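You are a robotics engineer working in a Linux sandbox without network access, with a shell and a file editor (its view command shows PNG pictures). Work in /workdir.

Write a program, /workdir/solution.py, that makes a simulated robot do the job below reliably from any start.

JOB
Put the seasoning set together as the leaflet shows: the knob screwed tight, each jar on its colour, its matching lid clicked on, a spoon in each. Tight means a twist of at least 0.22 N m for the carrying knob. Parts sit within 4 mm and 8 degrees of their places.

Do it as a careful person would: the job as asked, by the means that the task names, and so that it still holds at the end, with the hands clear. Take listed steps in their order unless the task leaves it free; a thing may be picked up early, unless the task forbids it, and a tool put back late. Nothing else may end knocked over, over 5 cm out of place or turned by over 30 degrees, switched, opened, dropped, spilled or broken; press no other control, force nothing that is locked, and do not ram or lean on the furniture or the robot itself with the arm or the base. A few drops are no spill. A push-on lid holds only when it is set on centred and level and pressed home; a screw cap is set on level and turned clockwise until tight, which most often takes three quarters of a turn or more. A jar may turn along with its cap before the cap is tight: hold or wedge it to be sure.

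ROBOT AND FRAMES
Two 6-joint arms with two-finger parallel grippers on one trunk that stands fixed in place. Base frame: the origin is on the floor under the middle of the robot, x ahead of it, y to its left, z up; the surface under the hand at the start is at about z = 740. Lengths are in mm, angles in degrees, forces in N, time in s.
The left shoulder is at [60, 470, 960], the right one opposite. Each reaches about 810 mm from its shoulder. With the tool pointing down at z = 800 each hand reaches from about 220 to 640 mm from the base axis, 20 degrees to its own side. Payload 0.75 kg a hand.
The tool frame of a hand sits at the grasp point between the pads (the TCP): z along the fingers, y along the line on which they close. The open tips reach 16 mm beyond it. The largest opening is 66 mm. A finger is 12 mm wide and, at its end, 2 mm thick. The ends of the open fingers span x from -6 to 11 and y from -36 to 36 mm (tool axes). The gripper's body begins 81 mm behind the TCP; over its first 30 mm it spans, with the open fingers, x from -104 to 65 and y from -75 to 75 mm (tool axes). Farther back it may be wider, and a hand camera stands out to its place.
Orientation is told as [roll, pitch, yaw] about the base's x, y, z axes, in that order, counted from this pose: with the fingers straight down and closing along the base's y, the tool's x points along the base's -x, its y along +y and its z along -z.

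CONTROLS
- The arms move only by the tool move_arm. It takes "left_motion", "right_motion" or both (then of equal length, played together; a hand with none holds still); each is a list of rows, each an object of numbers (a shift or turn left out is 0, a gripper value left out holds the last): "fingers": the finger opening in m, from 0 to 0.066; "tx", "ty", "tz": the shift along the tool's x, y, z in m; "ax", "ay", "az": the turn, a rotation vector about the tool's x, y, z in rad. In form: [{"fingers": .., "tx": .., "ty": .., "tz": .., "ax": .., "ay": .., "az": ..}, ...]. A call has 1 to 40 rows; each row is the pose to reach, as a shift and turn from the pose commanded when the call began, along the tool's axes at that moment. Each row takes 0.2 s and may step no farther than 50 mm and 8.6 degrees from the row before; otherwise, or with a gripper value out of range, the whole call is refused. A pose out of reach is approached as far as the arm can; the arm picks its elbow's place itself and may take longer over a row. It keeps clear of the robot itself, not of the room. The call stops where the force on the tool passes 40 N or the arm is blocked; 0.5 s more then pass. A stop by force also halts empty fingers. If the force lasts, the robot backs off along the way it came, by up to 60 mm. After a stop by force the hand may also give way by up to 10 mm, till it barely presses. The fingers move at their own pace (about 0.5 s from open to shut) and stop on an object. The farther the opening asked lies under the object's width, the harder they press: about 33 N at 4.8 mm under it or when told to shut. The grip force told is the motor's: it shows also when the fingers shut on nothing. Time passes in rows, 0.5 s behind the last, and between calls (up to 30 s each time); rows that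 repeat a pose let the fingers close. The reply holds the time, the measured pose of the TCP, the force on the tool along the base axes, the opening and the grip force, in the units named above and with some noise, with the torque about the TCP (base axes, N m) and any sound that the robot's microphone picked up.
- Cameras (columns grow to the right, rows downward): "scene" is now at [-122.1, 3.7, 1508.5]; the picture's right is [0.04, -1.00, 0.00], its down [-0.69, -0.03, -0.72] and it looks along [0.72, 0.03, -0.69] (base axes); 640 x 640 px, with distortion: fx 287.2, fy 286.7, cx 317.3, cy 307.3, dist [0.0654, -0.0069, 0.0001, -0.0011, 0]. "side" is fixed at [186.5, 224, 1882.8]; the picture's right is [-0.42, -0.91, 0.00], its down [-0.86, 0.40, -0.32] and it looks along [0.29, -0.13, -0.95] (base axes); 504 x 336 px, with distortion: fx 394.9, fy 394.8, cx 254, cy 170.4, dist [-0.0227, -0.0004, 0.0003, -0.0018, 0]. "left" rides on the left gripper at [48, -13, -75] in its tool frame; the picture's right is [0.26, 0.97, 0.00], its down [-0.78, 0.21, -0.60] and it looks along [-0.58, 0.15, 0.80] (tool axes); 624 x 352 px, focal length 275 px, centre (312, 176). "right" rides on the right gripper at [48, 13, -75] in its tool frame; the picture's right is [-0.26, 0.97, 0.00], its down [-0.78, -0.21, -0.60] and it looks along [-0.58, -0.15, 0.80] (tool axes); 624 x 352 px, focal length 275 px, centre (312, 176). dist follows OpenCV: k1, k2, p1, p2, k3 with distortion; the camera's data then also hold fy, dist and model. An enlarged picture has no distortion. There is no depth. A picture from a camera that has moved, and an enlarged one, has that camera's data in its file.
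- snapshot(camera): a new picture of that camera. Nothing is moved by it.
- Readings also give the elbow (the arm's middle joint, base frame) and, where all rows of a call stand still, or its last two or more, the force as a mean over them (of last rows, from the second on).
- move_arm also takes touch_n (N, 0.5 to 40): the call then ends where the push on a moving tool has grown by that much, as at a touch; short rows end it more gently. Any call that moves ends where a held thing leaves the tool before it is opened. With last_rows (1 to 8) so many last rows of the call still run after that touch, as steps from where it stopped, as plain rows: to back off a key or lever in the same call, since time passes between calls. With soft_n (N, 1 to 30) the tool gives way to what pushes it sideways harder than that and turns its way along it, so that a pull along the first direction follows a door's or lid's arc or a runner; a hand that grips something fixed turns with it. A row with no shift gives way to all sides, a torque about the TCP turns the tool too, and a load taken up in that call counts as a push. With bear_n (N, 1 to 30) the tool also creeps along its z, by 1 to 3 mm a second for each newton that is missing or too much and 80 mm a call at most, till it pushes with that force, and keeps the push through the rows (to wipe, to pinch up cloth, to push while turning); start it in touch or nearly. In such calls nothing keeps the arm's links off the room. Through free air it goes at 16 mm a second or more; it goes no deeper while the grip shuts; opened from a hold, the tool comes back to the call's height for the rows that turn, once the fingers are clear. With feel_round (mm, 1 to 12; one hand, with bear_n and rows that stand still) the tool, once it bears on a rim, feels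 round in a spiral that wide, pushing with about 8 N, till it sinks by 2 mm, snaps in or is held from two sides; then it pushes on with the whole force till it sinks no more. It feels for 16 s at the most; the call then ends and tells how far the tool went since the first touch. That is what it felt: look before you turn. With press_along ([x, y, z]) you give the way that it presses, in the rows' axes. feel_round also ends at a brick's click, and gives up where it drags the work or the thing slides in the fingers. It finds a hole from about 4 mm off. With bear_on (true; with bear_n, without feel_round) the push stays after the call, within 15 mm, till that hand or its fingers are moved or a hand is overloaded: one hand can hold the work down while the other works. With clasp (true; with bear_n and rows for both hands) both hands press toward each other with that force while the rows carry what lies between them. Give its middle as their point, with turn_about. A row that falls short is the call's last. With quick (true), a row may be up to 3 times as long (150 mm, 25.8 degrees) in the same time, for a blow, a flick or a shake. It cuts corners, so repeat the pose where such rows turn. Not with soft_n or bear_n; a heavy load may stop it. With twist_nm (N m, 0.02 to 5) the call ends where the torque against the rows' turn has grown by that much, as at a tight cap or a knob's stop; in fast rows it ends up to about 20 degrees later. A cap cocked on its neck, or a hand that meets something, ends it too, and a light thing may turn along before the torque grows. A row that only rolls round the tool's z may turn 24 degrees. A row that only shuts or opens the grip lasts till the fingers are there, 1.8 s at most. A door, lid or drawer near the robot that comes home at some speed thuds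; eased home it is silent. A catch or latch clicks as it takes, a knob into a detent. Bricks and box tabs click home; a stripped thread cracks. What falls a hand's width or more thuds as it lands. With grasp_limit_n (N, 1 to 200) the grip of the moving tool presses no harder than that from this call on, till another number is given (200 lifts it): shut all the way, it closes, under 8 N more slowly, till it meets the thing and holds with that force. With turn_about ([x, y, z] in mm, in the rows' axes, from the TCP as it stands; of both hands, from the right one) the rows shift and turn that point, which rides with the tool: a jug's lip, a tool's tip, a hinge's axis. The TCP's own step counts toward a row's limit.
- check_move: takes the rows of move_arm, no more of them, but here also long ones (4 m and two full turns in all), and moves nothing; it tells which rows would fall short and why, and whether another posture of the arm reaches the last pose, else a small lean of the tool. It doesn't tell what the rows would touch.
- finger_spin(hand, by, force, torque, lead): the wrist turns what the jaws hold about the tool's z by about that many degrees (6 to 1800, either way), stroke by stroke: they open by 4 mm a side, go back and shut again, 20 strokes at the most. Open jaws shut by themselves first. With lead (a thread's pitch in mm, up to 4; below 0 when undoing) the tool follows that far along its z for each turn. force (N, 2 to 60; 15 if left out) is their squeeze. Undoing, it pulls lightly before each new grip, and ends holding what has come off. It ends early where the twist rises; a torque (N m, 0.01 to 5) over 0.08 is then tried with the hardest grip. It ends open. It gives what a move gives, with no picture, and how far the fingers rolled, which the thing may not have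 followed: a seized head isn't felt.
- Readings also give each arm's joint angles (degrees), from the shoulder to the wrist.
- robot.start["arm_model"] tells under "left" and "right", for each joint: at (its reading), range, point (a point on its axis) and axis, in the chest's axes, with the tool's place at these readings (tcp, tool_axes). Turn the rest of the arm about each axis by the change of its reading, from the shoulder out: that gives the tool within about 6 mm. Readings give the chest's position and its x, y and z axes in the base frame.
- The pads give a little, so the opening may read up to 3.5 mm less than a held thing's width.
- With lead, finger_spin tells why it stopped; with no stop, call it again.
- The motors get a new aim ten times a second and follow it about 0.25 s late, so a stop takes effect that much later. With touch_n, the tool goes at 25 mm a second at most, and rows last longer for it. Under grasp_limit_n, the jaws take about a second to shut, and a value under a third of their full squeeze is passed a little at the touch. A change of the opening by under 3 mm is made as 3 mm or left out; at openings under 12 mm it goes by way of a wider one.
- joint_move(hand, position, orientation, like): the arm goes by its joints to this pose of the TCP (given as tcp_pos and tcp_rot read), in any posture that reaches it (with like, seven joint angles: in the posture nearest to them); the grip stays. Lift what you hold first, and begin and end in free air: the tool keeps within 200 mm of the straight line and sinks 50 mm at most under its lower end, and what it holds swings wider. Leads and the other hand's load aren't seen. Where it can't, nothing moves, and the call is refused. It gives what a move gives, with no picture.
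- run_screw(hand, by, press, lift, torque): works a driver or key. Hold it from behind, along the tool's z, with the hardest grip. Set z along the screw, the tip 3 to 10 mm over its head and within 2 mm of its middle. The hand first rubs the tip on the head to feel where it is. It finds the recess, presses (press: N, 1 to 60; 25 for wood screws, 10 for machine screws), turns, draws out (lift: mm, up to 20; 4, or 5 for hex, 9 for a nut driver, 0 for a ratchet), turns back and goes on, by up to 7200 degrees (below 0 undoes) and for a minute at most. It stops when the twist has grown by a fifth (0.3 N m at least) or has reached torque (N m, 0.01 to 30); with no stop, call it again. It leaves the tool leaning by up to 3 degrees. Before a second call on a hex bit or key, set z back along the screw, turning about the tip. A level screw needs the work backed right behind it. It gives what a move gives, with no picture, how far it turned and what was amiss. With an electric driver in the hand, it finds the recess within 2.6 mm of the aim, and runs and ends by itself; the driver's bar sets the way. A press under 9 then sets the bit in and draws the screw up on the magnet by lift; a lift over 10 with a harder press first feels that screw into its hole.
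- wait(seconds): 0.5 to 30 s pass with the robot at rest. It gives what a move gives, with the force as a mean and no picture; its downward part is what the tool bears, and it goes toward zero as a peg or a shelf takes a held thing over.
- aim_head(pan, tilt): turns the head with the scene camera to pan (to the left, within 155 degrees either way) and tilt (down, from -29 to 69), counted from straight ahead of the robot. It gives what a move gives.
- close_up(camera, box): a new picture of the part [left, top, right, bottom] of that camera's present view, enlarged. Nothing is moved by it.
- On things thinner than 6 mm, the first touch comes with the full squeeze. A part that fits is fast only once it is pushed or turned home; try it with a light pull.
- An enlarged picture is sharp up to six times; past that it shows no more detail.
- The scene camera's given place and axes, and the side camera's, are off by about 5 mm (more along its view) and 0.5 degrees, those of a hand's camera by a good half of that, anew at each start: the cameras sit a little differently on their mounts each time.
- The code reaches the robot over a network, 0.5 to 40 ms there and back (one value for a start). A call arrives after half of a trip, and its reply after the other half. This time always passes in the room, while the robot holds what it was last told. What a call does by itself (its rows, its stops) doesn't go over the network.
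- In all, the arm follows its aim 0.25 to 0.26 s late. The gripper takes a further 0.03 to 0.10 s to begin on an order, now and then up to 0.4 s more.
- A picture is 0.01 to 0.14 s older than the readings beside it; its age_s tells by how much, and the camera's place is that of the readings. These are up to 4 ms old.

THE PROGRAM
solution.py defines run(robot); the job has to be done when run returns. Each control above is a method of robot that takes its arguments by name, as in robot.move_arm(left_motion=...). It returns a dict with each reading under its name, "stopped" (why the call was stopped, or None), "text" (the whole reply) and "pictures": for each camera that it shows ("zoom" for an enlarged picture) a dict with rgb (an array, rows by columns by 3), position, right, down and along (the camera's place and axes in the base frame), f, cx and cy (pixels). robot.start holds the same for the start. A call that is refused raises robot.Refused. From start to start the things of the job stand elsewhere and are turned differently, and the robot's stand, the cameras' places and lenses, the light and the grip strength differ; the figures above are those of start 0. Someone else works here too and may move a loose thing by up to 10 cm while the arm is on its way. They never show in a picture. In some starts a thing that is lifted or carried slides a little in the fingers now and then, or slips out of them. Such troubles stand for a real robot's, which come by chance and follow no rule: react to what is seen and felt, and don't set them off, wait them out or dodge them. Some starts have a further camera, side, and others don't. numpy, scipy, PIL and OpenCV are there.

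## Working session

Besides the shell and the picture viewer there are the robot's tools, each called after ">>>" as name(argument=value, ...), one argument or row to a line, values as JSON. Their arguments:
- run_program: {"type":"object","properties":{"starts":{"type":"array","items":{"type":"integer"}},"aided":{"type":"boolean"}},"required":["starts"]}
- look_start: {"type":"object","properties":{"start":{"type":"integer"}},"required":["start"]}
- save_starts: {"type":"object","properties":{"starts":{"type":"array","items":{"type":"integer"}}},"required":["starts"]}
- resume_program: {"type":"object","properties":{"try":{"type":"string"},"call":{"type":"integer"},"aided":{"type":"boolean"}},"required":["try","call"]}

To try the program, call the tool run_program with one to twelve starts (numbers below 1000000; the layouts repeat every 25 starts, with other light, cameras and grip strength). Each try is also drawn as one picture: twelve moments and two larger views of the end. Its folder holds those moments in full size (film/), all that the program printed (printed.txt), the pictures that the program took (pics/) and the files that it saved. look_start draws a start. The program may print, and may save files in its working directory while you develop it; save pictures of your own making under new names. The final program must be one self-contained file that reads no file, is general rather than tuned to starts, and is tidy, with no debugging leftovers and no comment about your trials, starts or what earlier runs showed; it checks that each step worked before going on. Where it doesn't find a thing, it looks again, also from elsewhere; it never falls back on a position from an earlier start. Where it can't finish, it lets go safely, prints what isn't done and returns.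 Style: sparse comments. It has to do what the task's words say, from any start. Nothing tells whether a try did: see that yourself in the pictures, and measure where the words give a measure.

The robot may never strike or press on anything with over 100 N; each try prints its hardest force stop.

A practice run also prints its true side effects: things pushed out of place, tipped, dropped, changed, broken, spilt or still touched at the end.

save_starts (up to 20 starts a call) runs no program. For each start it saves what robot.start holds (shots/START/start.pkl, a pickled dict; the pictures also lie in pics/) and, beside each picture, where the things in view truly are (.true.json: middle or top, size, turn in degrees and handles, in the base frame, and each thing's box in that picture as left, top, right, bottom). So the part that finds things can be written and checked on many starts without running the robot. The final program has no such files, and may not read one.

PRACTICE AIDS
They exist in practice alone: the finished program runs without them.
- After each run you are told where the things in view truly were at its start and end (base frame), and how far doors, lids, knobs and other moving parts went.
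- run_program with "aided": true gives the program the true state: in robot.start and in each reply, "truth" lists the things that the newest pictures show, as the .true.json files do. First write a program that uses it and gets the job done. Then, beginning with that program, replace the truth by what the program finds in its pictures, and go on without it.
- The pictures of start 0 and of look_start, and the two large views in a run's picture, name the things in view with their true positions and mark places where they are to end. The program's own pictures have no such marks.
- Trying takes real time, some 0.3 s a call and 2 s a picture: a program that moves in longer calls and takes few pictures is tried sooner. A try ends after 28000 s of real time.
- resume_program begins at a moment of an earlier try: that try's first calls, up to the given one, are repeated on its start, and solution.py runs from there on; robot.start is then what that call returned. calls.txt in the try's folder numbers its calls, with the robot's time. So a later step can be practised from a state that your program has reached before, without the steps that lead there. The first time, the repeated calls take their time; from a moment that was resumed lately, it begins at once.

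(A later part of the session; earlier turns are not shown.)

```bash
            raise Mishap(f'the fingers missed the {thing.name}')
        return shifted(inv(G), miss * (1, 0, 1))

    def pick(self, thing, plan):
        """Looks at the thing and lifts it as planned. Does nothing more if the look shows the plan to be poor."""
        _, arm, grip, G = plan
        self.park(arm.other)
        relief, T = self.relief(), thing.world @ G
        before = self.rate_take(arm, thing, grip, G, self.relief([thing]))
        looks = [shifted(backed(T, back), UP * rise) for rise in (0, 25, 50, 80) for back in (70, 100, 130)]
        self.travel(arm, next((L for L in looks if relief.open(arm.outline(L, WIDE))), looks[-1]), WIDE)
        self.sight(arm, thing, 10)
        if self.rate_take(arm, thing, grip, G, self.relief([thing])) > before + 6:
            return False
        arm.move(backed(thing.world @ G, 35), width=opening(grip))
        if grip != 'stem':
            self.sight(arm, thing, 3)
        thing.T = self.close_on(arm, thing, grip, G)
        thing.parent, arm.held, arm.load = arm.tool, thing, WEIGHTS.get(grip, 0)
        arm.move(shifted(arm.fk(arm.goal), 25 * UP), 15)
        self.check_hold(arm)
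        return True

    def release(self, arm, parent=None):
        thing, arm.load = arm.held, 0
        arm.rest()
        thing.attach(parent)
        arm.held = None
        arm.grip(opening(arm.hold, 14))

    def set_down(self, arm, goal):
        thing, target = arm.held, goal.poses[self.choose(arm, goal)]
        self.travel(arm, shifted(target @ inv(thing.T), 22 * UP))
        self.check_hold(arm)
        arm.trim()
        arm.move(shifted(target @ inv(thing.T), -2 * UP), 8)
        self.release(arm)
        thing.T = shifted(target, (thing.pos - target[:3, 3]) * (1, 1, 0))
        arm.move(shifted(arm.fk(arm.goal), 25 * UP), 15)

    def grips(self, thing):
        return {'stem': STEM_TILTS, 'spoon': STEM_TILTS} if thing.kind == 'spoon' else {thing.kind: TILTS}

    def relocate(self, thing, user, depth=0):
        """Puts the thing where the user can take it more easily; clears a neighbour away if it cannot be taken."""
        for _ in range(3):
            goals = {arm: self.free_places(thing, arm, user) for arm in self.arms}
            plans = [p for arm, goal in goals.items() if (p := self.plan(thing, goal, [arm], self.grips(thing)))]
            if not plans:
                break
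            plan = min(plans, key=lambda p: p.cost)
            self.note('relocate', None, None, thing.name, plan.arm.side, plan.grip, round(plan.cost, 1))
            if self.pick(thing, plan):
                return self.set_down(plan.arm, goals[plan.arm])
        near = [t for t in self.others(thing) if t.parent is None and t.kind not in PERIODS and norm(t.middle - thing.middle) < 130]
        if depth or not near:
            raise Mishap(f'the {thing.name} cannot be taken where it is')
        other = min(near, key=lambda t: norm(t.middle - thing.middle) - t.shape.hi[2])
        self.relocate(other, min(self.arms, key=lambda a: a.radial(other.pos)), 1)

    def fetch(self, thing, goal, arms, grips, limit=14):
        """Gets the thing into one of these hands, held so that it can go to the goal."""
        for moves in range(6):
            if self.holder(thing):
                return self.holder(thing)
            self.locate(thing)
            plan = self.plan(thing, goal, arms, grips)
            self.note('fetch', None, None, thing.name, plan and (plan.arm.side, round(plan.cost, 1), plan.grasp[:3, 2].round(2)))
            if plan and plan.cost < limit + 8 * moves:
                self.pick(thing, plan)
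            else:
                self.relocate(thing, min(arms, key=lambda a: a.radial(thing.pos)))
        raise Mishap(f'no good way to take the {thing.name}')


EOF
cat > src/80_job.py <<'EOF'
# ---------------------------------------------------------------- the job

LEVELS = {'short spacer': PLATE_TOP, 'guard': PLATE_TOP + 22, 'long spacer': PLATE_TOP + 50, 'knob': PLATE_TOP + 120,
          'jar': SEAT_FLOOR, 'lid': SEAT_FLOOR + 60, 'spoon': SEAT_FLOOR + 19}


class Job(Hands):
    def __init__(self, robot):
        super().__init__(robot)
        self.missing += [Thing(kind) for kind in ('stand', 'rack', 'guard', 'peg board')]
        self.missing += [Thing(kind, None, colour) for kind in ('lid', 'jar') for colour in COLOURS]
        self.missing += [Thing(kind) for kind in ('knob', 'long spacer') + ('spoon',) * 4 + ('short spacer',)]
        self.parts = {thing.name: thing for thing in self.missing}
        self.spoons = [thing for thing in self.missing if thing.kind == 'spoon']
        self.stand, self.seats = self.parts['stand'], {}

    def look_round(self):
        """Finds the things, calibrates the arms on them and maps what else is in the way."""
        view = self.overview()
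        self.take_stock(view)
        if self.stand not in self.things:
            self.head = None
            raise Mishap('the stand is nowhere to be seen')
        self.surface, self.clutter = carve([view], self.things)
        for arm in self.arms:
            self.calibrate_camera(arm)
        views = self.calibrate_arms(self.stand, view)
        for each in views:
            self.take_stock(each, FOUND + 0.08)
        self.missing = [t for t in self.missing if t.kind not in ('rack', 'peg board')]
        self.surface, self.clutter = carve(views + [view], self.things)
        disc = Shape().turned([(17, SEAT_FLOOR - 1), (17, SEAT_FLOOR + 1)]).core_and_halo()[0]
        shares = {(colour, seat): shown(views + [view], colour, apply(self.stand.T, disc + (*seat, 0)))
                  for colour in COLOURS for seat in SEATS}
        order = max(itertools.permutations(SEATS), key=lambda seats: sum(map(shares.get, zip(COLOURS, seats))))
        self.seats = dict(zip(COLOURS, order))

    def in_the_way(self, station):
        loose = [t for t in self.things if t.kind not in PERIODS and t.parent is None]
        return [t for t in loose if np.abs(apply(inv(station) @ t.T, t.shape.cloud(7.0))[:, :2]).max(1).min()
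                < (100 if t.kind in ('spoon', 'short spacer') else 115)]

    def choose_station(self):
        """A place for the stand where the right hand reaches it from straight above, and the left one at a slant."""
        self.reserved = np.zeros(CELLS, bool)
        room = self.room([t for t in self.things if t.kind not in PERIODS] + [self.stand])
        plate = self.stand.shape.cloud(10.0)

        def cost(T):
            reach = (max(self.right.radial(T[:3, 3]) - 495, 0) / 14) ** 2 + (max(self.left.radial(T[:3, 3]) - 660, 0) / 18) ** 2
            spare = room[cells(apply(T, plate))].min()
            return reach + np.interp(spare, (0, 6, 15, 30), (100, 6, 1, 0)) + 0.7 * len(self.in_the_way(T))

        return min((flat(x, y, heading(np.array([x, y, 0]) - self.right.shoulder) + turn) for turn in (0, 22, 45, 67)
                    for x in range(320, 470, 10) for y in range(-200, -10, 10)), key=cost)

    def bring_stand(self):
        """Clears a place within good reach and moves the stand there."""
        if not self.holder(self.stand):
            self.station = self.choose_station()
        self.reserved = np.abs(apply(inv(self.station), GRID)[..., :2]).max(-1) < 112
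        self.note('station', None, None, self.station[:2, 3], [t.name for t in self.in_the_way(self.station)])
        for thing in self.in_the_way(self.station):
            self.relocate(thing, self.left if thing.kind == 'spoon' else self.right)
        poses = self.station @ flat(0, 0, np.arange(0, 360, 90), 0)
        goal = Goal(poses, np.zeros(4), shifted(poses, 40 * UP))
        self.set_down(self.fetch(self.stand, goal, self.arms, {'stand': TILTS}, np.inf), goal)

    def place_of(self, thing, colour=None):
        return flat(*self.seats.get(colour or thing.colour, (0, 0)), 0, LEVELS[thing.kind])

    def goal_on_stand(self, thing, place, entry, drops=(0,)):
        turns = np.arange(0, 360, 90) if thing.kind == 'guard' else TURNS
        turn, drop = np.array(list(itertools.product(turns, drops)), float).T
        poses = self.stand.world @ place @ flat(0, 0, turn, 0)
        return Goal(shifted(poses, np.outer(drop, UP)), drop / 12, shifted(poses, (entry + 25) * UP))

    def watch(self, arm, point):
        """Brings the idle arm's camera to look at a point from the side."""
        poses, cost = self.viewpoints(arm, point, 270, (35, 45, 55, 65))
        cameras = (poses @ arm.camera.T)[:, :3, 3]
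        cost += 2 * np.abs(unit((point - cameras)[:, :2]) @ unit((point - arm.other.camera.pos)[:2])) - 3 * poses[:, 2, 2]
        if len(poses):
            self.travel(arm, poses[np.argmin(cost)], WIDE)
        return len(poses) > 0

    def built(self):
        return [t for t in self.things if self.stand in t.chain()]

    def measure(self, arm, watched):
        """Measures the held thing and the stand together, by one camera or both."""
        thing, other, stand = arm.held, arm.other, self.stand
        stand.T = flat(*stand.pos[:2], heading(stand.T[:3, 0]))
        views = [arm.view()]
        free = {stand: freedom((4, 4, 1.5), (0.25, 0.25, 1.5)), thing: self.play(arm, 1.0)}
        if watched:
            views.append(other.view(np.vstack([corners(stand), corners(thing)])))
            free[other.tool] = freedom(3, 0.5)
        before = inv(stand.world) @ thing.world
        outlines, _ = fit([(v, bodies, 8) for v in views for bodies in (self.built(), [thing])], free, self.things)
        for v in views:
            self.note('measure ' + thing.name, v, outlines, to_twist(inv(before) @ inv(stand.world) @ thing.world))

    def enter(self, arm, place, entry, depth=9):
        """Lowers the held thing into the opening of its place on the stand; tries again where it catches."""
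        thing = arm.held

        def tool(height):
            return shifted(self.stand.world @ place, height * UP) @ inv(thing.T)

        self.travel(arm, tool(entry + 24))
        self.check_hold(arm)
        watched = self.watch(arm.other, apply(self.stand.world @ place, (entry - 20) * UP))
        point = thing.T[:3, 3]
        for aside in ((0, 0), (0, 0), (1, 0), (-1, 0), (0, 1), (0, -1)):
            aside = rot(2, arm.q[0]) @ (*aside, 0)
            self.measure(arm, watched)
            for height in (15, 9, 4.5):
                arm.move(shifted(tool(entry + height), aside), 4)
                self.note('stage', None, None, height, arm.miss(point).round(1))
                arm.trim(point, 0.8 if height > 10 else 0.6)
                if height == 9:
                    self.measure(arm, watched)
            arm.move(shifted(tool(entry - depth), aside), 3)
            self.note('in', None, None, arm.miss(point).round(1))
            if arm.miss(point)[2] < 0.55 * depth:
                return tool
            arm.move(tool(entry + 24), 12)
        raise Mishap(f'the {thing.name} does not go in')

    def let_go(self, arm, place):
        thing = arm.held
        self.release(arm, self.stand)
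        thing.T = place
        arm.move(shifted(arm.fk(arm.goal), 30 * UP), 15)

    def thread(self, thing):
        """Slides a spacer or the guard down the post."""
        place = self.place_of(thing)
        entry = POST_TOP - place[2, 3]
        goal = self.goal_on_stand(thing, place, entry, (0, 12, 24, 36, 48))
        arm = self.fetch(thing, goal, self.arms, {thing.kind: TILTS})
        chosen = inv(self.stand.world) @ goal.poses[self.choose(arm, goal)]
        drop, place = chosen[2, 3] - place[2, 3], pose(place[:3, 3], chosen[:3, :3])
        tool = self.enter(arm, place, entry)
        arm.move(tool(drop - 2), 20)
        self.note('down', None, None, drop, arm.miss(thing.T[:3, 3]).round(1))
        self.let_go(arm, place)

    def recover(self):
        """Frees the hands after a mishap and looks at how things stand."""
        for arm in self.arms:
            if arm.held and not self.holds(arm):
                self.lose(arm.held)
                arm.held, arm.load = None, 0
            if not arm.parked:
                arm.move(shifted(arm.fk(arm.goal), 30 * UP), 15)
        if self.seats:
            self.survey()

    def attempt(self, step, *things):
        """Does a step, trying again after mishaps."""
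        for tries in itertools.count(1):
            try:
                if tries > 1:
                    self.recover()
                return step(*things)
            except Mishap as mishap:
                print(f'Trouble: {mishap}.')
                if tries == 6:
                    raise


EOF
python3 - <<'EOF'
s=open('/workdir/src/10_geom.py').read()
open('/workdir/src/10_geom.py','w').write(s)
s=open('/workdir/work/harness.py').read()
a=s.index("def note_(");b=s.index("T0=time.time()")
s=s[:a]+'''QUIET=set()
def note_(self,tag,view,outlines,*extra):
    n=self.robot.n;sup=[]
    if view is not None:
        im=np.ascontiguousarray(view.rgb[...,::-1])
        for o in outlines:
            if o.view is not view: continue
            o.place(); sup.append(round(o.support(),2))
            for p in o.uv[::2]:
                q=p*16
                if np.abs(q).max()<1e6: cv2.circle(im,(int(q[0]),int(q[1])),12,(0,255,0),-1,cv2.LINE_AA,4)
        cv2.putText(im,f'{n} {tag}',(5,im.shape[0]-8),0,.7,(0,0,255),2)
        note_.k=getattr(note_,'k',0)+1
        if im.shape[1]<1000: cv2.imwrite(f'n{n:04d}_{note_.k%10}.jpg',im)
    log(f'[{n}]',tag,*sup,*[np.round(e/[1,1,1,DEG,DEG,DEG],1) if isinstance(e,np.ndarray) and e.shape==(6,) else e for e in extra])
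def log(*a):
    with open('log.txt','a') as f: print(*a,file=f)
Eyes.note=note_
def _named():
    d={('g',k):v for k,v in globals().items() if isinstance(v,(type,Shape)) or k=='TRUNK'}
    d.update({('s',k):v for k,v in SHAPES.items()});d.update({('f',k):v for k,v in FINGERS.items()});return d
def checkpoint(job,tag):
    ids={id(v):k for k,v in _named().items()};ids[id(job.robot)]=('r',0)
    class P(pickle.Pickler):
        def persistent_id(s,o): return ids.get(id(o))
    with open(f'cp_{tag}.pkl','wb') as f: P(f).dump((job.robot.n,job))
    print(f'== {tag} call {job.robot.n} t={job.robot.last["t"]} real={time.time()-T0:.0f} incalls={job.robot.secs:.0f}');log('==',tag)
def restore(robot,path):
    r=Counted(robot);names=_named();names[('r',0)]=r
    class U(pickle.Unpickler):
        def persistent_load(s,k): return names[tuple(k)]
    r.n,job=U(open(path,'rb')).load()
    for t in job.spoons+list(job.parts.values()): t.looks=Thing(t.kind,None,t.colour).looks
    for a in job.arms: a.read(robot.start)
    return job
'''+s[b:]
s=s.replace("r['text'][:500]","r['text'][-300:]")
s=s.replace("if r.get('stopped'): print(f'[{s.n}] STOP',r['stopped'])","if r.get('stopped'): print(f'[{s.n}] STOP',r['stopped'][:110])")
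open('/workdir/work/harness.py','w').write(s)
s=open('/workdir/src/10_geom.py').read()
s=s.replace("    return pose((x, y, z), rot(2, yaw))","    return pose((x, y, z), rot(2, np.asarray(yaw)))")
open('/workdir/src/10_geom.py','w').write(s)
EOF
cat > work/e7.py <<'EOF'
def experiment(robot):
    job=Job(Counted(robot))
    job.attempt(job.look_round);x,m=job.misfit;print('offsets',x.round(1),np.sqrt((m[15:].reshape(-1,6)**2).mean(1)).round(1),'missing',[t.name for t in job.missing])
    checkpoint(job,'look')
    job.attempt(job.bring_stand);checkpoint(job,'stand')
    for k in('short spacer','guard','long spacer'):
        job.attempt(job.thread,job.parts[k]);checkpoint(job,k.split()[0])
EOF
cat > /tmp/a.py <<'EOF'
exec(open('/workdir/work/sv.py').read())
ims=[]
for s in (0,6,11,12):
    D=survey(s);v=scene(D);v.blockers=[TRUNK];T=true_things(D)
    for k in('rack','peg board'): r=Thing(k);search([v],r,T);T.append(r)
    for V in([v],[v]+[hand_view(h) for h in D['hand']]):
        t0=time.time();sf,cl=carve(V,T);print(round(time.time()-t0,1),end=' ')
        h=stamped(np.vstack([apply(t.world,t.shape.cloud()) for t in T]))
        ims.append(np.dstack([np.clip(cl*1.0+(cl>0)*60,0,255),(h>0)*200,sf*120]).astype(np.uint8)[::-1,::-1])
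save('work/t.png',np.vstack([np.hstack(ims[i:i+2]) for i in range(0,8,2)])[::1,::1])
EOF
python3 /tmp/a.py; python3 work/build.py work/e7.py; python3 -c "
import cv2;i=cv2.imread('/workdir/work/t.png');cv2.imwrite('/workdir/work/t.png',cv2.resize(i,None,fx=.7,fy=.7,interpolation=cv2.INTER_AREA))"
```

```text
0.1 3.0 0.1 2.9 0.1 2.7 0.1 2.9 
```

View /workdir/work/t.png

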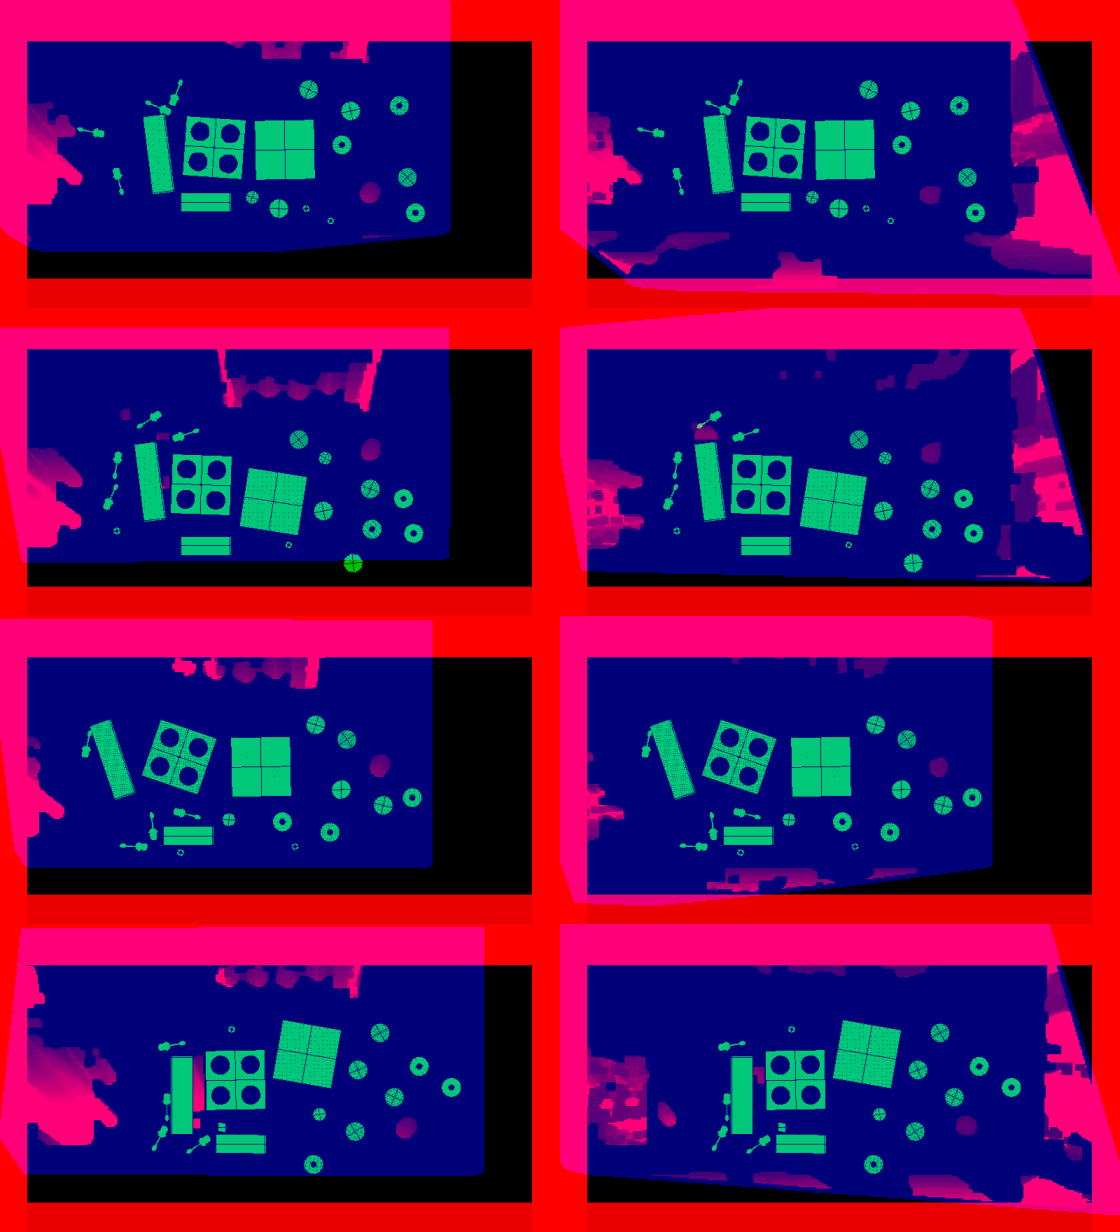

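```bash
cd /workdir && wc -l src/*.py work/harness.py work/e7.py && cat src/00* 2>/dev/null; cat src/10_geom.py src/20_shapes.py
```

```text
  212 src/10_geom.py
  106 src/20_shapes.py
  279 src/30_vision.py
   81 src/35_search.py
  224 src/40_arm.py
   69 src/50_room.py
  220 src/60_eyes.py
  217 src/70_hands.py
  173 src/80_job.py
   67 work/harness.py
    7 work/e7.py
 1655 total
"""Assembles the seasoning set with two arms, guided by the head and hand cameras."""
import collections
import functools
import itertools

import cv2
import numpy as np
from scipy.optimize import least_squares
from scipy.spatial import ConvexHull, cKDTree
from scipy.spatial.transform import Rotation

TABLE = 740.0
UP = np.array([0.0, 0.0, 1.0])
DEG = np.pi / 180


# ---------------------------------------------------------------- geometry (mm, degrees)

def rot(axis, angle):
    i, j = (axis + 1) % 3, (axis + 2) % 3
    R = np.zeros(np.shape(angle) + (3, 3))
    R[..., axis, axis] = 1
    R[..., i, i] = R[..., j, j] = np.cos(angle * DEG)
    R[..., j, i] = np.sin(angle * DEG)
    R[..., i, j] = -R[..., j, i]
    return R


def pose(p=(0, 0, 0), R=np.eye(3)):
    T = np.zeros(np.broadcast_shapes(np.shape(p)[:-1], R.shape[:-2]) + (4, 4))
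    T[..., :3, :3], T[..., :3, 3], T[..., 3, 3] = R, p, 1
    return T


def flat(x, y, yaw=0.0, z=TABLE):
    return pose((x, y, z), rot(2, np.asarray(yaw)))


def inv(T):
    return pose(-T[:3, :3].T @ T[:3, 3], T[:3, :3].T)


def apply(T, points):
    points = np.asarray(points, float)
    return points @ T[..., :3, :3].swapaxes(-1, -2) + (T[..., None, :3, 3] if points.ndim > 1 else T[..., :3, 3])


def shifted(T, by):
    return pose(T[..., :3, 3] + by, T[..., :3, :3])


def backed(T, by):
    return T @ pose((0, 0, -by))


def from_twist(d):
    return pose(d[:3], Rotation.from_rotvec(d[3:]).as_matrix())


def to_twist(T):
    return np.r_[T[:3, 3], Rotation.from_matrix(T[:3, :3]).as_rotvec()]


def adjoint(T):
    """Carries twists from the frame T into the frame that T is given in."""
    R = T[:3, :3]
    return np.block([[R, np.cross(T[:3, 3], R, axisb=0).T], [0 * R, R]])


def norm(v):
    return np.linalg.norm(v, axis=-1)


def unit(v):
    v = np.asarray(v, float)
    return v / np.maximum(norm(v), 1e-9)[..., None]


def wrap(angle, period=360):
    return (angle + period / 2) % period - period / 2


def heading(v):
    return np.arctan2(v[..., 1], v[..., 0]) / DEG


def angle_between(a, b):
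    return np.arccos(np.clip(unit(a) @ unit(b), -1, 1)) / DEG


def align(a, b):
    """The smallest rotation that takes direction a to direction b."""
    return Rotation.from_rotvec(unit(np.cross(a, b)) * angle_between(a, b) * DEG).as_matrix()


class Frame:
    """A pose relative to a parent frame (or to the room), optionally with a shape."""

    def __init__(self, T, parent=None, shape=None):
        self.T, self.parent, self.shape = T, parent, shape

    @property
    def world(self):
        return self.T if self.parent is None else self.parent.world @ self.T

    @property
    def pos(self):
        return self.world[:3, 3]

    @property
    def axis(self):
        return self.world[:3, 2]

    def chain(self):
        return [self] + ([] if self.parent is None else self.parent.chain())

    def attach(self, parent):
        T = self.world
        self.T, self.parent = T if parent is None else inv(parent.world) @ T, parent


class Shape:
    """Turned solids, boxes and bores: edges to fit, and a distance for sight lines and clearance."""

    def __init__(self, opaque=None):
        self.rings, self.lines, self.cones, self.boxes, self.bores = [], [], [], [], []
        self.hulls, self.outlined, self.opaque = [], [], opaque or self
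        self.lo, self.hi = np.full(3, np.inf), np.full(3, -np.inf)

    def _grow(self, lo, hi):
        self.lo, self.hi = np.minimum(self.lo, lo), np.maximum(self.hi, hi)
        self.middle, self.radius = (self.lo + self.hi) / 2, norm(self.hi - self.lo) / 2
        return self

    def turned(self, profile, rings=None, outline=True):
        for (r0, z0), (r1, z1) in zip(profile, profile[1:]):
            if z1 > z0:
                self.cones.append((r0, z0, r1, z1))
                self.outlined += [(r0, z0, r1, z1)] * outline
                r = max(r0, r1)
                self._grow((-r, -r, z0), (r, r, z1))
        self.rings += [(0, 0, z, r) for r, z in (profile if rings is None else rings)]
        return self

    def box(self, lo, hi, edges=True):
        self.boxes.append((np.array(lo, float), np.array(hi, float)))
        corners = list(itertools.product(*zip(lo, hi)))
        self.lines += [(a, b) for a, b in itertools.combinations(corners, 2)
                       if edges and np.count_nonzero(np.subtract(a, b)) == 1]
        return self._grow(lo, hi)

    def hull(self, corners):
        self.hulls.append(np.unique(ConvexHull(corners).equations.round(6), axis=0))
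        return self._grow(np.min(corners, 0), np.max(corners, 0))

    def bore(self, r, z0, z1, rings, at=(0, 0)):
        self.bores.append((*at, r, z0, z1))
        self.rings += [(*at, z, r) for z in rings]
        return self

    def distance(self, P):
        r, z = np.hypot(P[..., 0], P[..., 1]), P[..., 2]
        d = np.full(r.shape, 1e3)
        for r0, z0, r1, z1 in self.cones:
            side, end = r - np.interp(z, (z0, z1), (r0, r1)), np.maximum(z0 - z, z - z1)
            d = np.minimum(d, np.where((side > 0) & (end > 0), np.hypot(side, end), np.maximum(side, end)))
        for lo, hi in self.boxes:
            out = np.maximum(lo - P, P - hi)
            d = np.minimum(d, norm(np.maximum(out, 0)) + np.minimum(out.max(-1), 0))
        for planes in self.hulls:
            d = np.minimum(d, (P @ planes[:, :3].T + planes[:, 3]).max(-1))
        for x, y, radius, z0, z1 in self.bores:
            d = np.maximum(d, np.minimum(radius - np.hypot(P[..., 0] - x, P[..., 1] - y), np.minimum(z - z0, z1 - z)))
        return d

    @functools.cache
    def cloud(self, step=2.0):
        """Points on the surface, about that far apart."""
        axes = [np.linspace(a, b, int((b - a) / 2) + 2) for a, b in zip(self.lo, self.hi)]
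        grid = np.stack(np.meshgrid(*axes), -1).reshape(-1, 3)
        points = grid[np.abs(self.distance(grid) + 0.6) < 1.1]
        points = points[np.argsort(-norm(points - self.middle))]
        return points[np.unique(((points - self.middle) // step), axis=0, return_index=True)[1]]

    @functools.cache
    def core_and_halo(self, count=60):
        """Scattered points inside the shape, and as many a little way outside it."""
        points = np.random.default_rng(0).uniform(self.lo - 10, self.hi + 10, (40000, 3))
        d = self.distance(points)
        beside = self.distance(points * (1, 1, 0) + self.middle * UP) > 4
        return points[d < 0][:count], points[(d > 4) & (d < 10) & beside][:count]

    def edges(self, eye, step):
        """Points and tangents on the creases, and on the outline as seen from the eye."""
        points, tangents = [], []
        for x, y, z, r in self.rings:
            a = np.linspace(0, 2 * np.pi, int(np.clip(2 * np.pi * r / step, 12, 90)), endpoint=False)
            points.append(np.c_[x + r * np.cos(a), y + r * np.sin(a), z + 0 * a])
            tangents.append(np.c_[-np.sin(a), np.cos(a), 0 * a])
        lines = list(self.lines)
        for r0, z0, r1, z1 in self.outlined:
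            c = (r0 + (r1 - r0) * (eye[2] - z0) / (z1 - z0)) / max(np.hypot(eye[0], eye[1]), 1e-6)
            for side in (-1, 1) if abs(c) < 1 else ():
                a = np.arctan2(eye[1], eye[0]) + side * np.arccos(c)
                lines.append([(r * np.cos(a), r * np.sin(a), z) for r, z in ((r0, z0), (r1, z1))])
        for a, b in np.array(lines, float).reshape(-1, 2, 3):
            n = int(np.clip(round(norm(b - a) / step), 0, 60))
            points.append(a + np.outer((np.arange(n) + 0.5) / max(n, 1), b - a))
            tangents.append(np.tile(unit(b - a), (n, 1)))
        return np.vstack(points), np.vstack(tangents)


# ---------------------------------------------------------------- the gripper and the parts

def finger_shape(side):
    sections = ((16, -2, 8, 1.5), (-46, -25, 27, 22), (-57, -30, 30, 26), (-81, -20, 20, 26))
    shape = Shape().hull([(x, side * y, z) for z, x0, x1, t in sections for x in (x0, x1) for y in (0, t)])
    a, b, c = (-1.87, 0, 16), (8.03, 0, 16), (8.03, side * 1.52, 16)
    shape.lines += [(a, b), (b, c), (a, (-14.03, side * 3.22, -20)), (c, (15.47, side * 16.7, -20))]
    return shape


def plate(bottom, top, hole_radius, hole_floor):
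    shape = Shape().box((-83, -83, bottom), (83, 83, top))
    for seat in SEATS:
        shape.bore(hole_radius, hole_floor or -5, 40, (top, hole_floor), seat)
    return shape


def spacer(length):
    shape = Shape().turned([(9, 0), (9, length)]).bore(4.6, -5, length + 5, (length - 1.3,))
    shape.rings += [(0, 0, length, 6.0)]
    return shape


def rack():
    shape = Shape().box((-110, -30, 0), (110, 30, 62))
    shape.rings += [(x, 0, 62, 9.1) for x in (-84, -28, 28, 84)]
    return shape


def pads(shape, places, half, bottom, top):
    for x, y in places:
        shape.box((x - half, y - half, bottom), (x + half, y + half, top), edges=False)
    return shape


FINGERS = {side: finger_shape(side) for side in (-1, 1)}
PALM = (Shape().box((-25, -75, -106), (22, 75, -81)).box((-30, -40, -200), (30, 40, -106))
        .box((-120, -24, -140), (-30, 24, -97)).box((20, -25, -104), (67, 25, -76)))
SEATS = [(43, 43), (-43, 43), (-43, -43), (43, -43)]
COLOURS = ('red', 'yellow', 'green', 'blue')
PLATE_TOP, SEAT_FLOOR, POST_TOP = 17.5, 12.7, 150.0
BAND = [(25.9, 33.7), (25.9, 52.7)]
SCOOP = [(1.5, 0), (4.5, 2.5), (6, 7), (5.8, 11), (4, 15.5), (2.1, 18), (2.1, 47.3)]
STOPPER = [(6.5, 47.3), (8.7, 49.3), (8.7, 55), (12.5, 55), (12.5, 58), (8.8, 58), (8.8, 75.7), (6, 78)]
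SHAPES = {
    'stand': plate(3, PLATE_TOP, 26.85, SEAT_FLOOR)
    .turned([(4, PLATE_TOP), (4, POST_TOP - 1), (3, POST_TOP)], rings=[(4, PLATE_TOP), (3, POST_TOP)]),
    'short spacer': spacer(22),
    'guard': plate(0, 6, 27.5, 0).turned([(11, 6), (11, 28)]).bore(4.65, -5, 40, (28,)),
    'long spacer': spacer(70),
    'knob': Shape().turned([(9.4, 0), (9.4, 12.4), (17, 16.85), (17, 27.85), (13.2, 32)]),
    'jar': Shape(Shape().turned(BAND).bore(25, 0, 70, ())).turned(BAND)
    .turned([(25.5, 0), (25.5, 58), (22.7, 62), (22.7, 70)], rings=[(25.5, 0), (22.7, 70)], outline=False),
    'lid': Shape().turned([(26, 0), (26, 12.25), (24.25, 14)]).bore(9.3, -5, 20, (13.4,)),
    'spoon': Shape().turned(SCOOP + STOPPER, rings=[(6.5, 47.3), (12.5, 55), (12.5, 58), (6, 78)]),
    'rack': rack(),
    'peg board': pads(Shape().box((-70, -25, 0), (70, 25, 8)), [(x, 0) for x in (-45, -10, 10, 45)], 3.5, 8, 24),
}
# The colours that each kind shows, and where. Jars and lids show their own.
LOOKS = {'stand': {'wood': plate(12, PLATE_TOP, 26.85, 0), 'painted': pads(Shape(), SEATS, 17, 11, 14)},
         'spoon': {'black': Shape().turned(STOPPER), 'white': Shape().turned(SCOOP)},
         'short spacer': {'white': Shape().turned([(8.5, 18), (8.5, 22)]).bore(4.6, 0, 30, ()),
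                          'black': Shape().turned([(3.5, 20), (3.5, 22)])},
         'long spacer': {'black': spacer(70)}}
# The ways in which a kind may rest: its tilt, the height of its middle, and the turns to try.
LYING = {'short spacer': (90, 9, range(0, 360, 20)), 'long spacer': (90, 9, range(0, 180, 10)),
         'spoon': (101, 15.4, range(0, 360, 10))}
PERIODS = {'stand': 90, 'guard': 90, 'rack': 180, 'peg board': 180}
# Where each part is gripped: height on its axis, how far the fingertips reach past that, its width.
GRIPS = {'stand': (105, 14, 8), 'short spacer': (15, 8, 18), 'guard': (20, 9, 22), 'long spacer': (60, 10, 18),
         'knob': (22, 11, 34), 'jar': (54, 8, 51.5), 'lid': (8, 5, 52), 'spoon': (69, 8, 17.6), 'stem': (31, 5, 4.2)}
WEIGHTS = {'stand': 0.45, 'guard': 0.07, 'jar': 0.06}


class Thing(Frame):
    def __init__(self, kind, T=None, colour=None):
        super().__init__(pose() if T is None else T, None, SHAPES[kind])
        self.kind, self.colour = kind, colour
        self.name = f'{colour} {kind}' if colour else kind
        self.looks = LOOKS.get(kind, {colour or 'wood': self.shape.opaque})

    @property
    def middle(self):
        return apply(self.world, self.shape.middle)

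    @property
    def upright(self):
        return self.axis[2] > 0.95

    def stances(self):
        """The poses in which it may rest over the origin of a level surface."""
        poses = [flat(0, 0, yaw, 0) for yaw in range(0, PERIODS.get(self.kind, 1), 5)]
        tilt, height, turns = LYING.get(self.kind, (0, 0, ()))
        return poses + [pose(height * UP, rot(2, yaw) @ rot(1, tilt)) @ pose(-self.shape.middle) for yaw in turns]

    def unturned(self, basis):
        """The same freedom, without the turn that cannot be seen on a round part."""
        return basis if self.kind in PERIODS else basis * np.array([1, 1, 1, 1, 1, 0])[:, None]

    def resting(self, shift=8.0):
        """How it may differ from where it is thought to rest."""
        loose = 1 + 3 * (self.kind == 'spoon') * (1 + 2 * self.upright)
        basis = freedom((shift, shift, 0.6 * loose), (0.3 * loose, 0.3 * loose, 0.8 * shift))
        return self.unturned(adjoint(inv(self.world) @ pose(self.middle)) @ basis)
```

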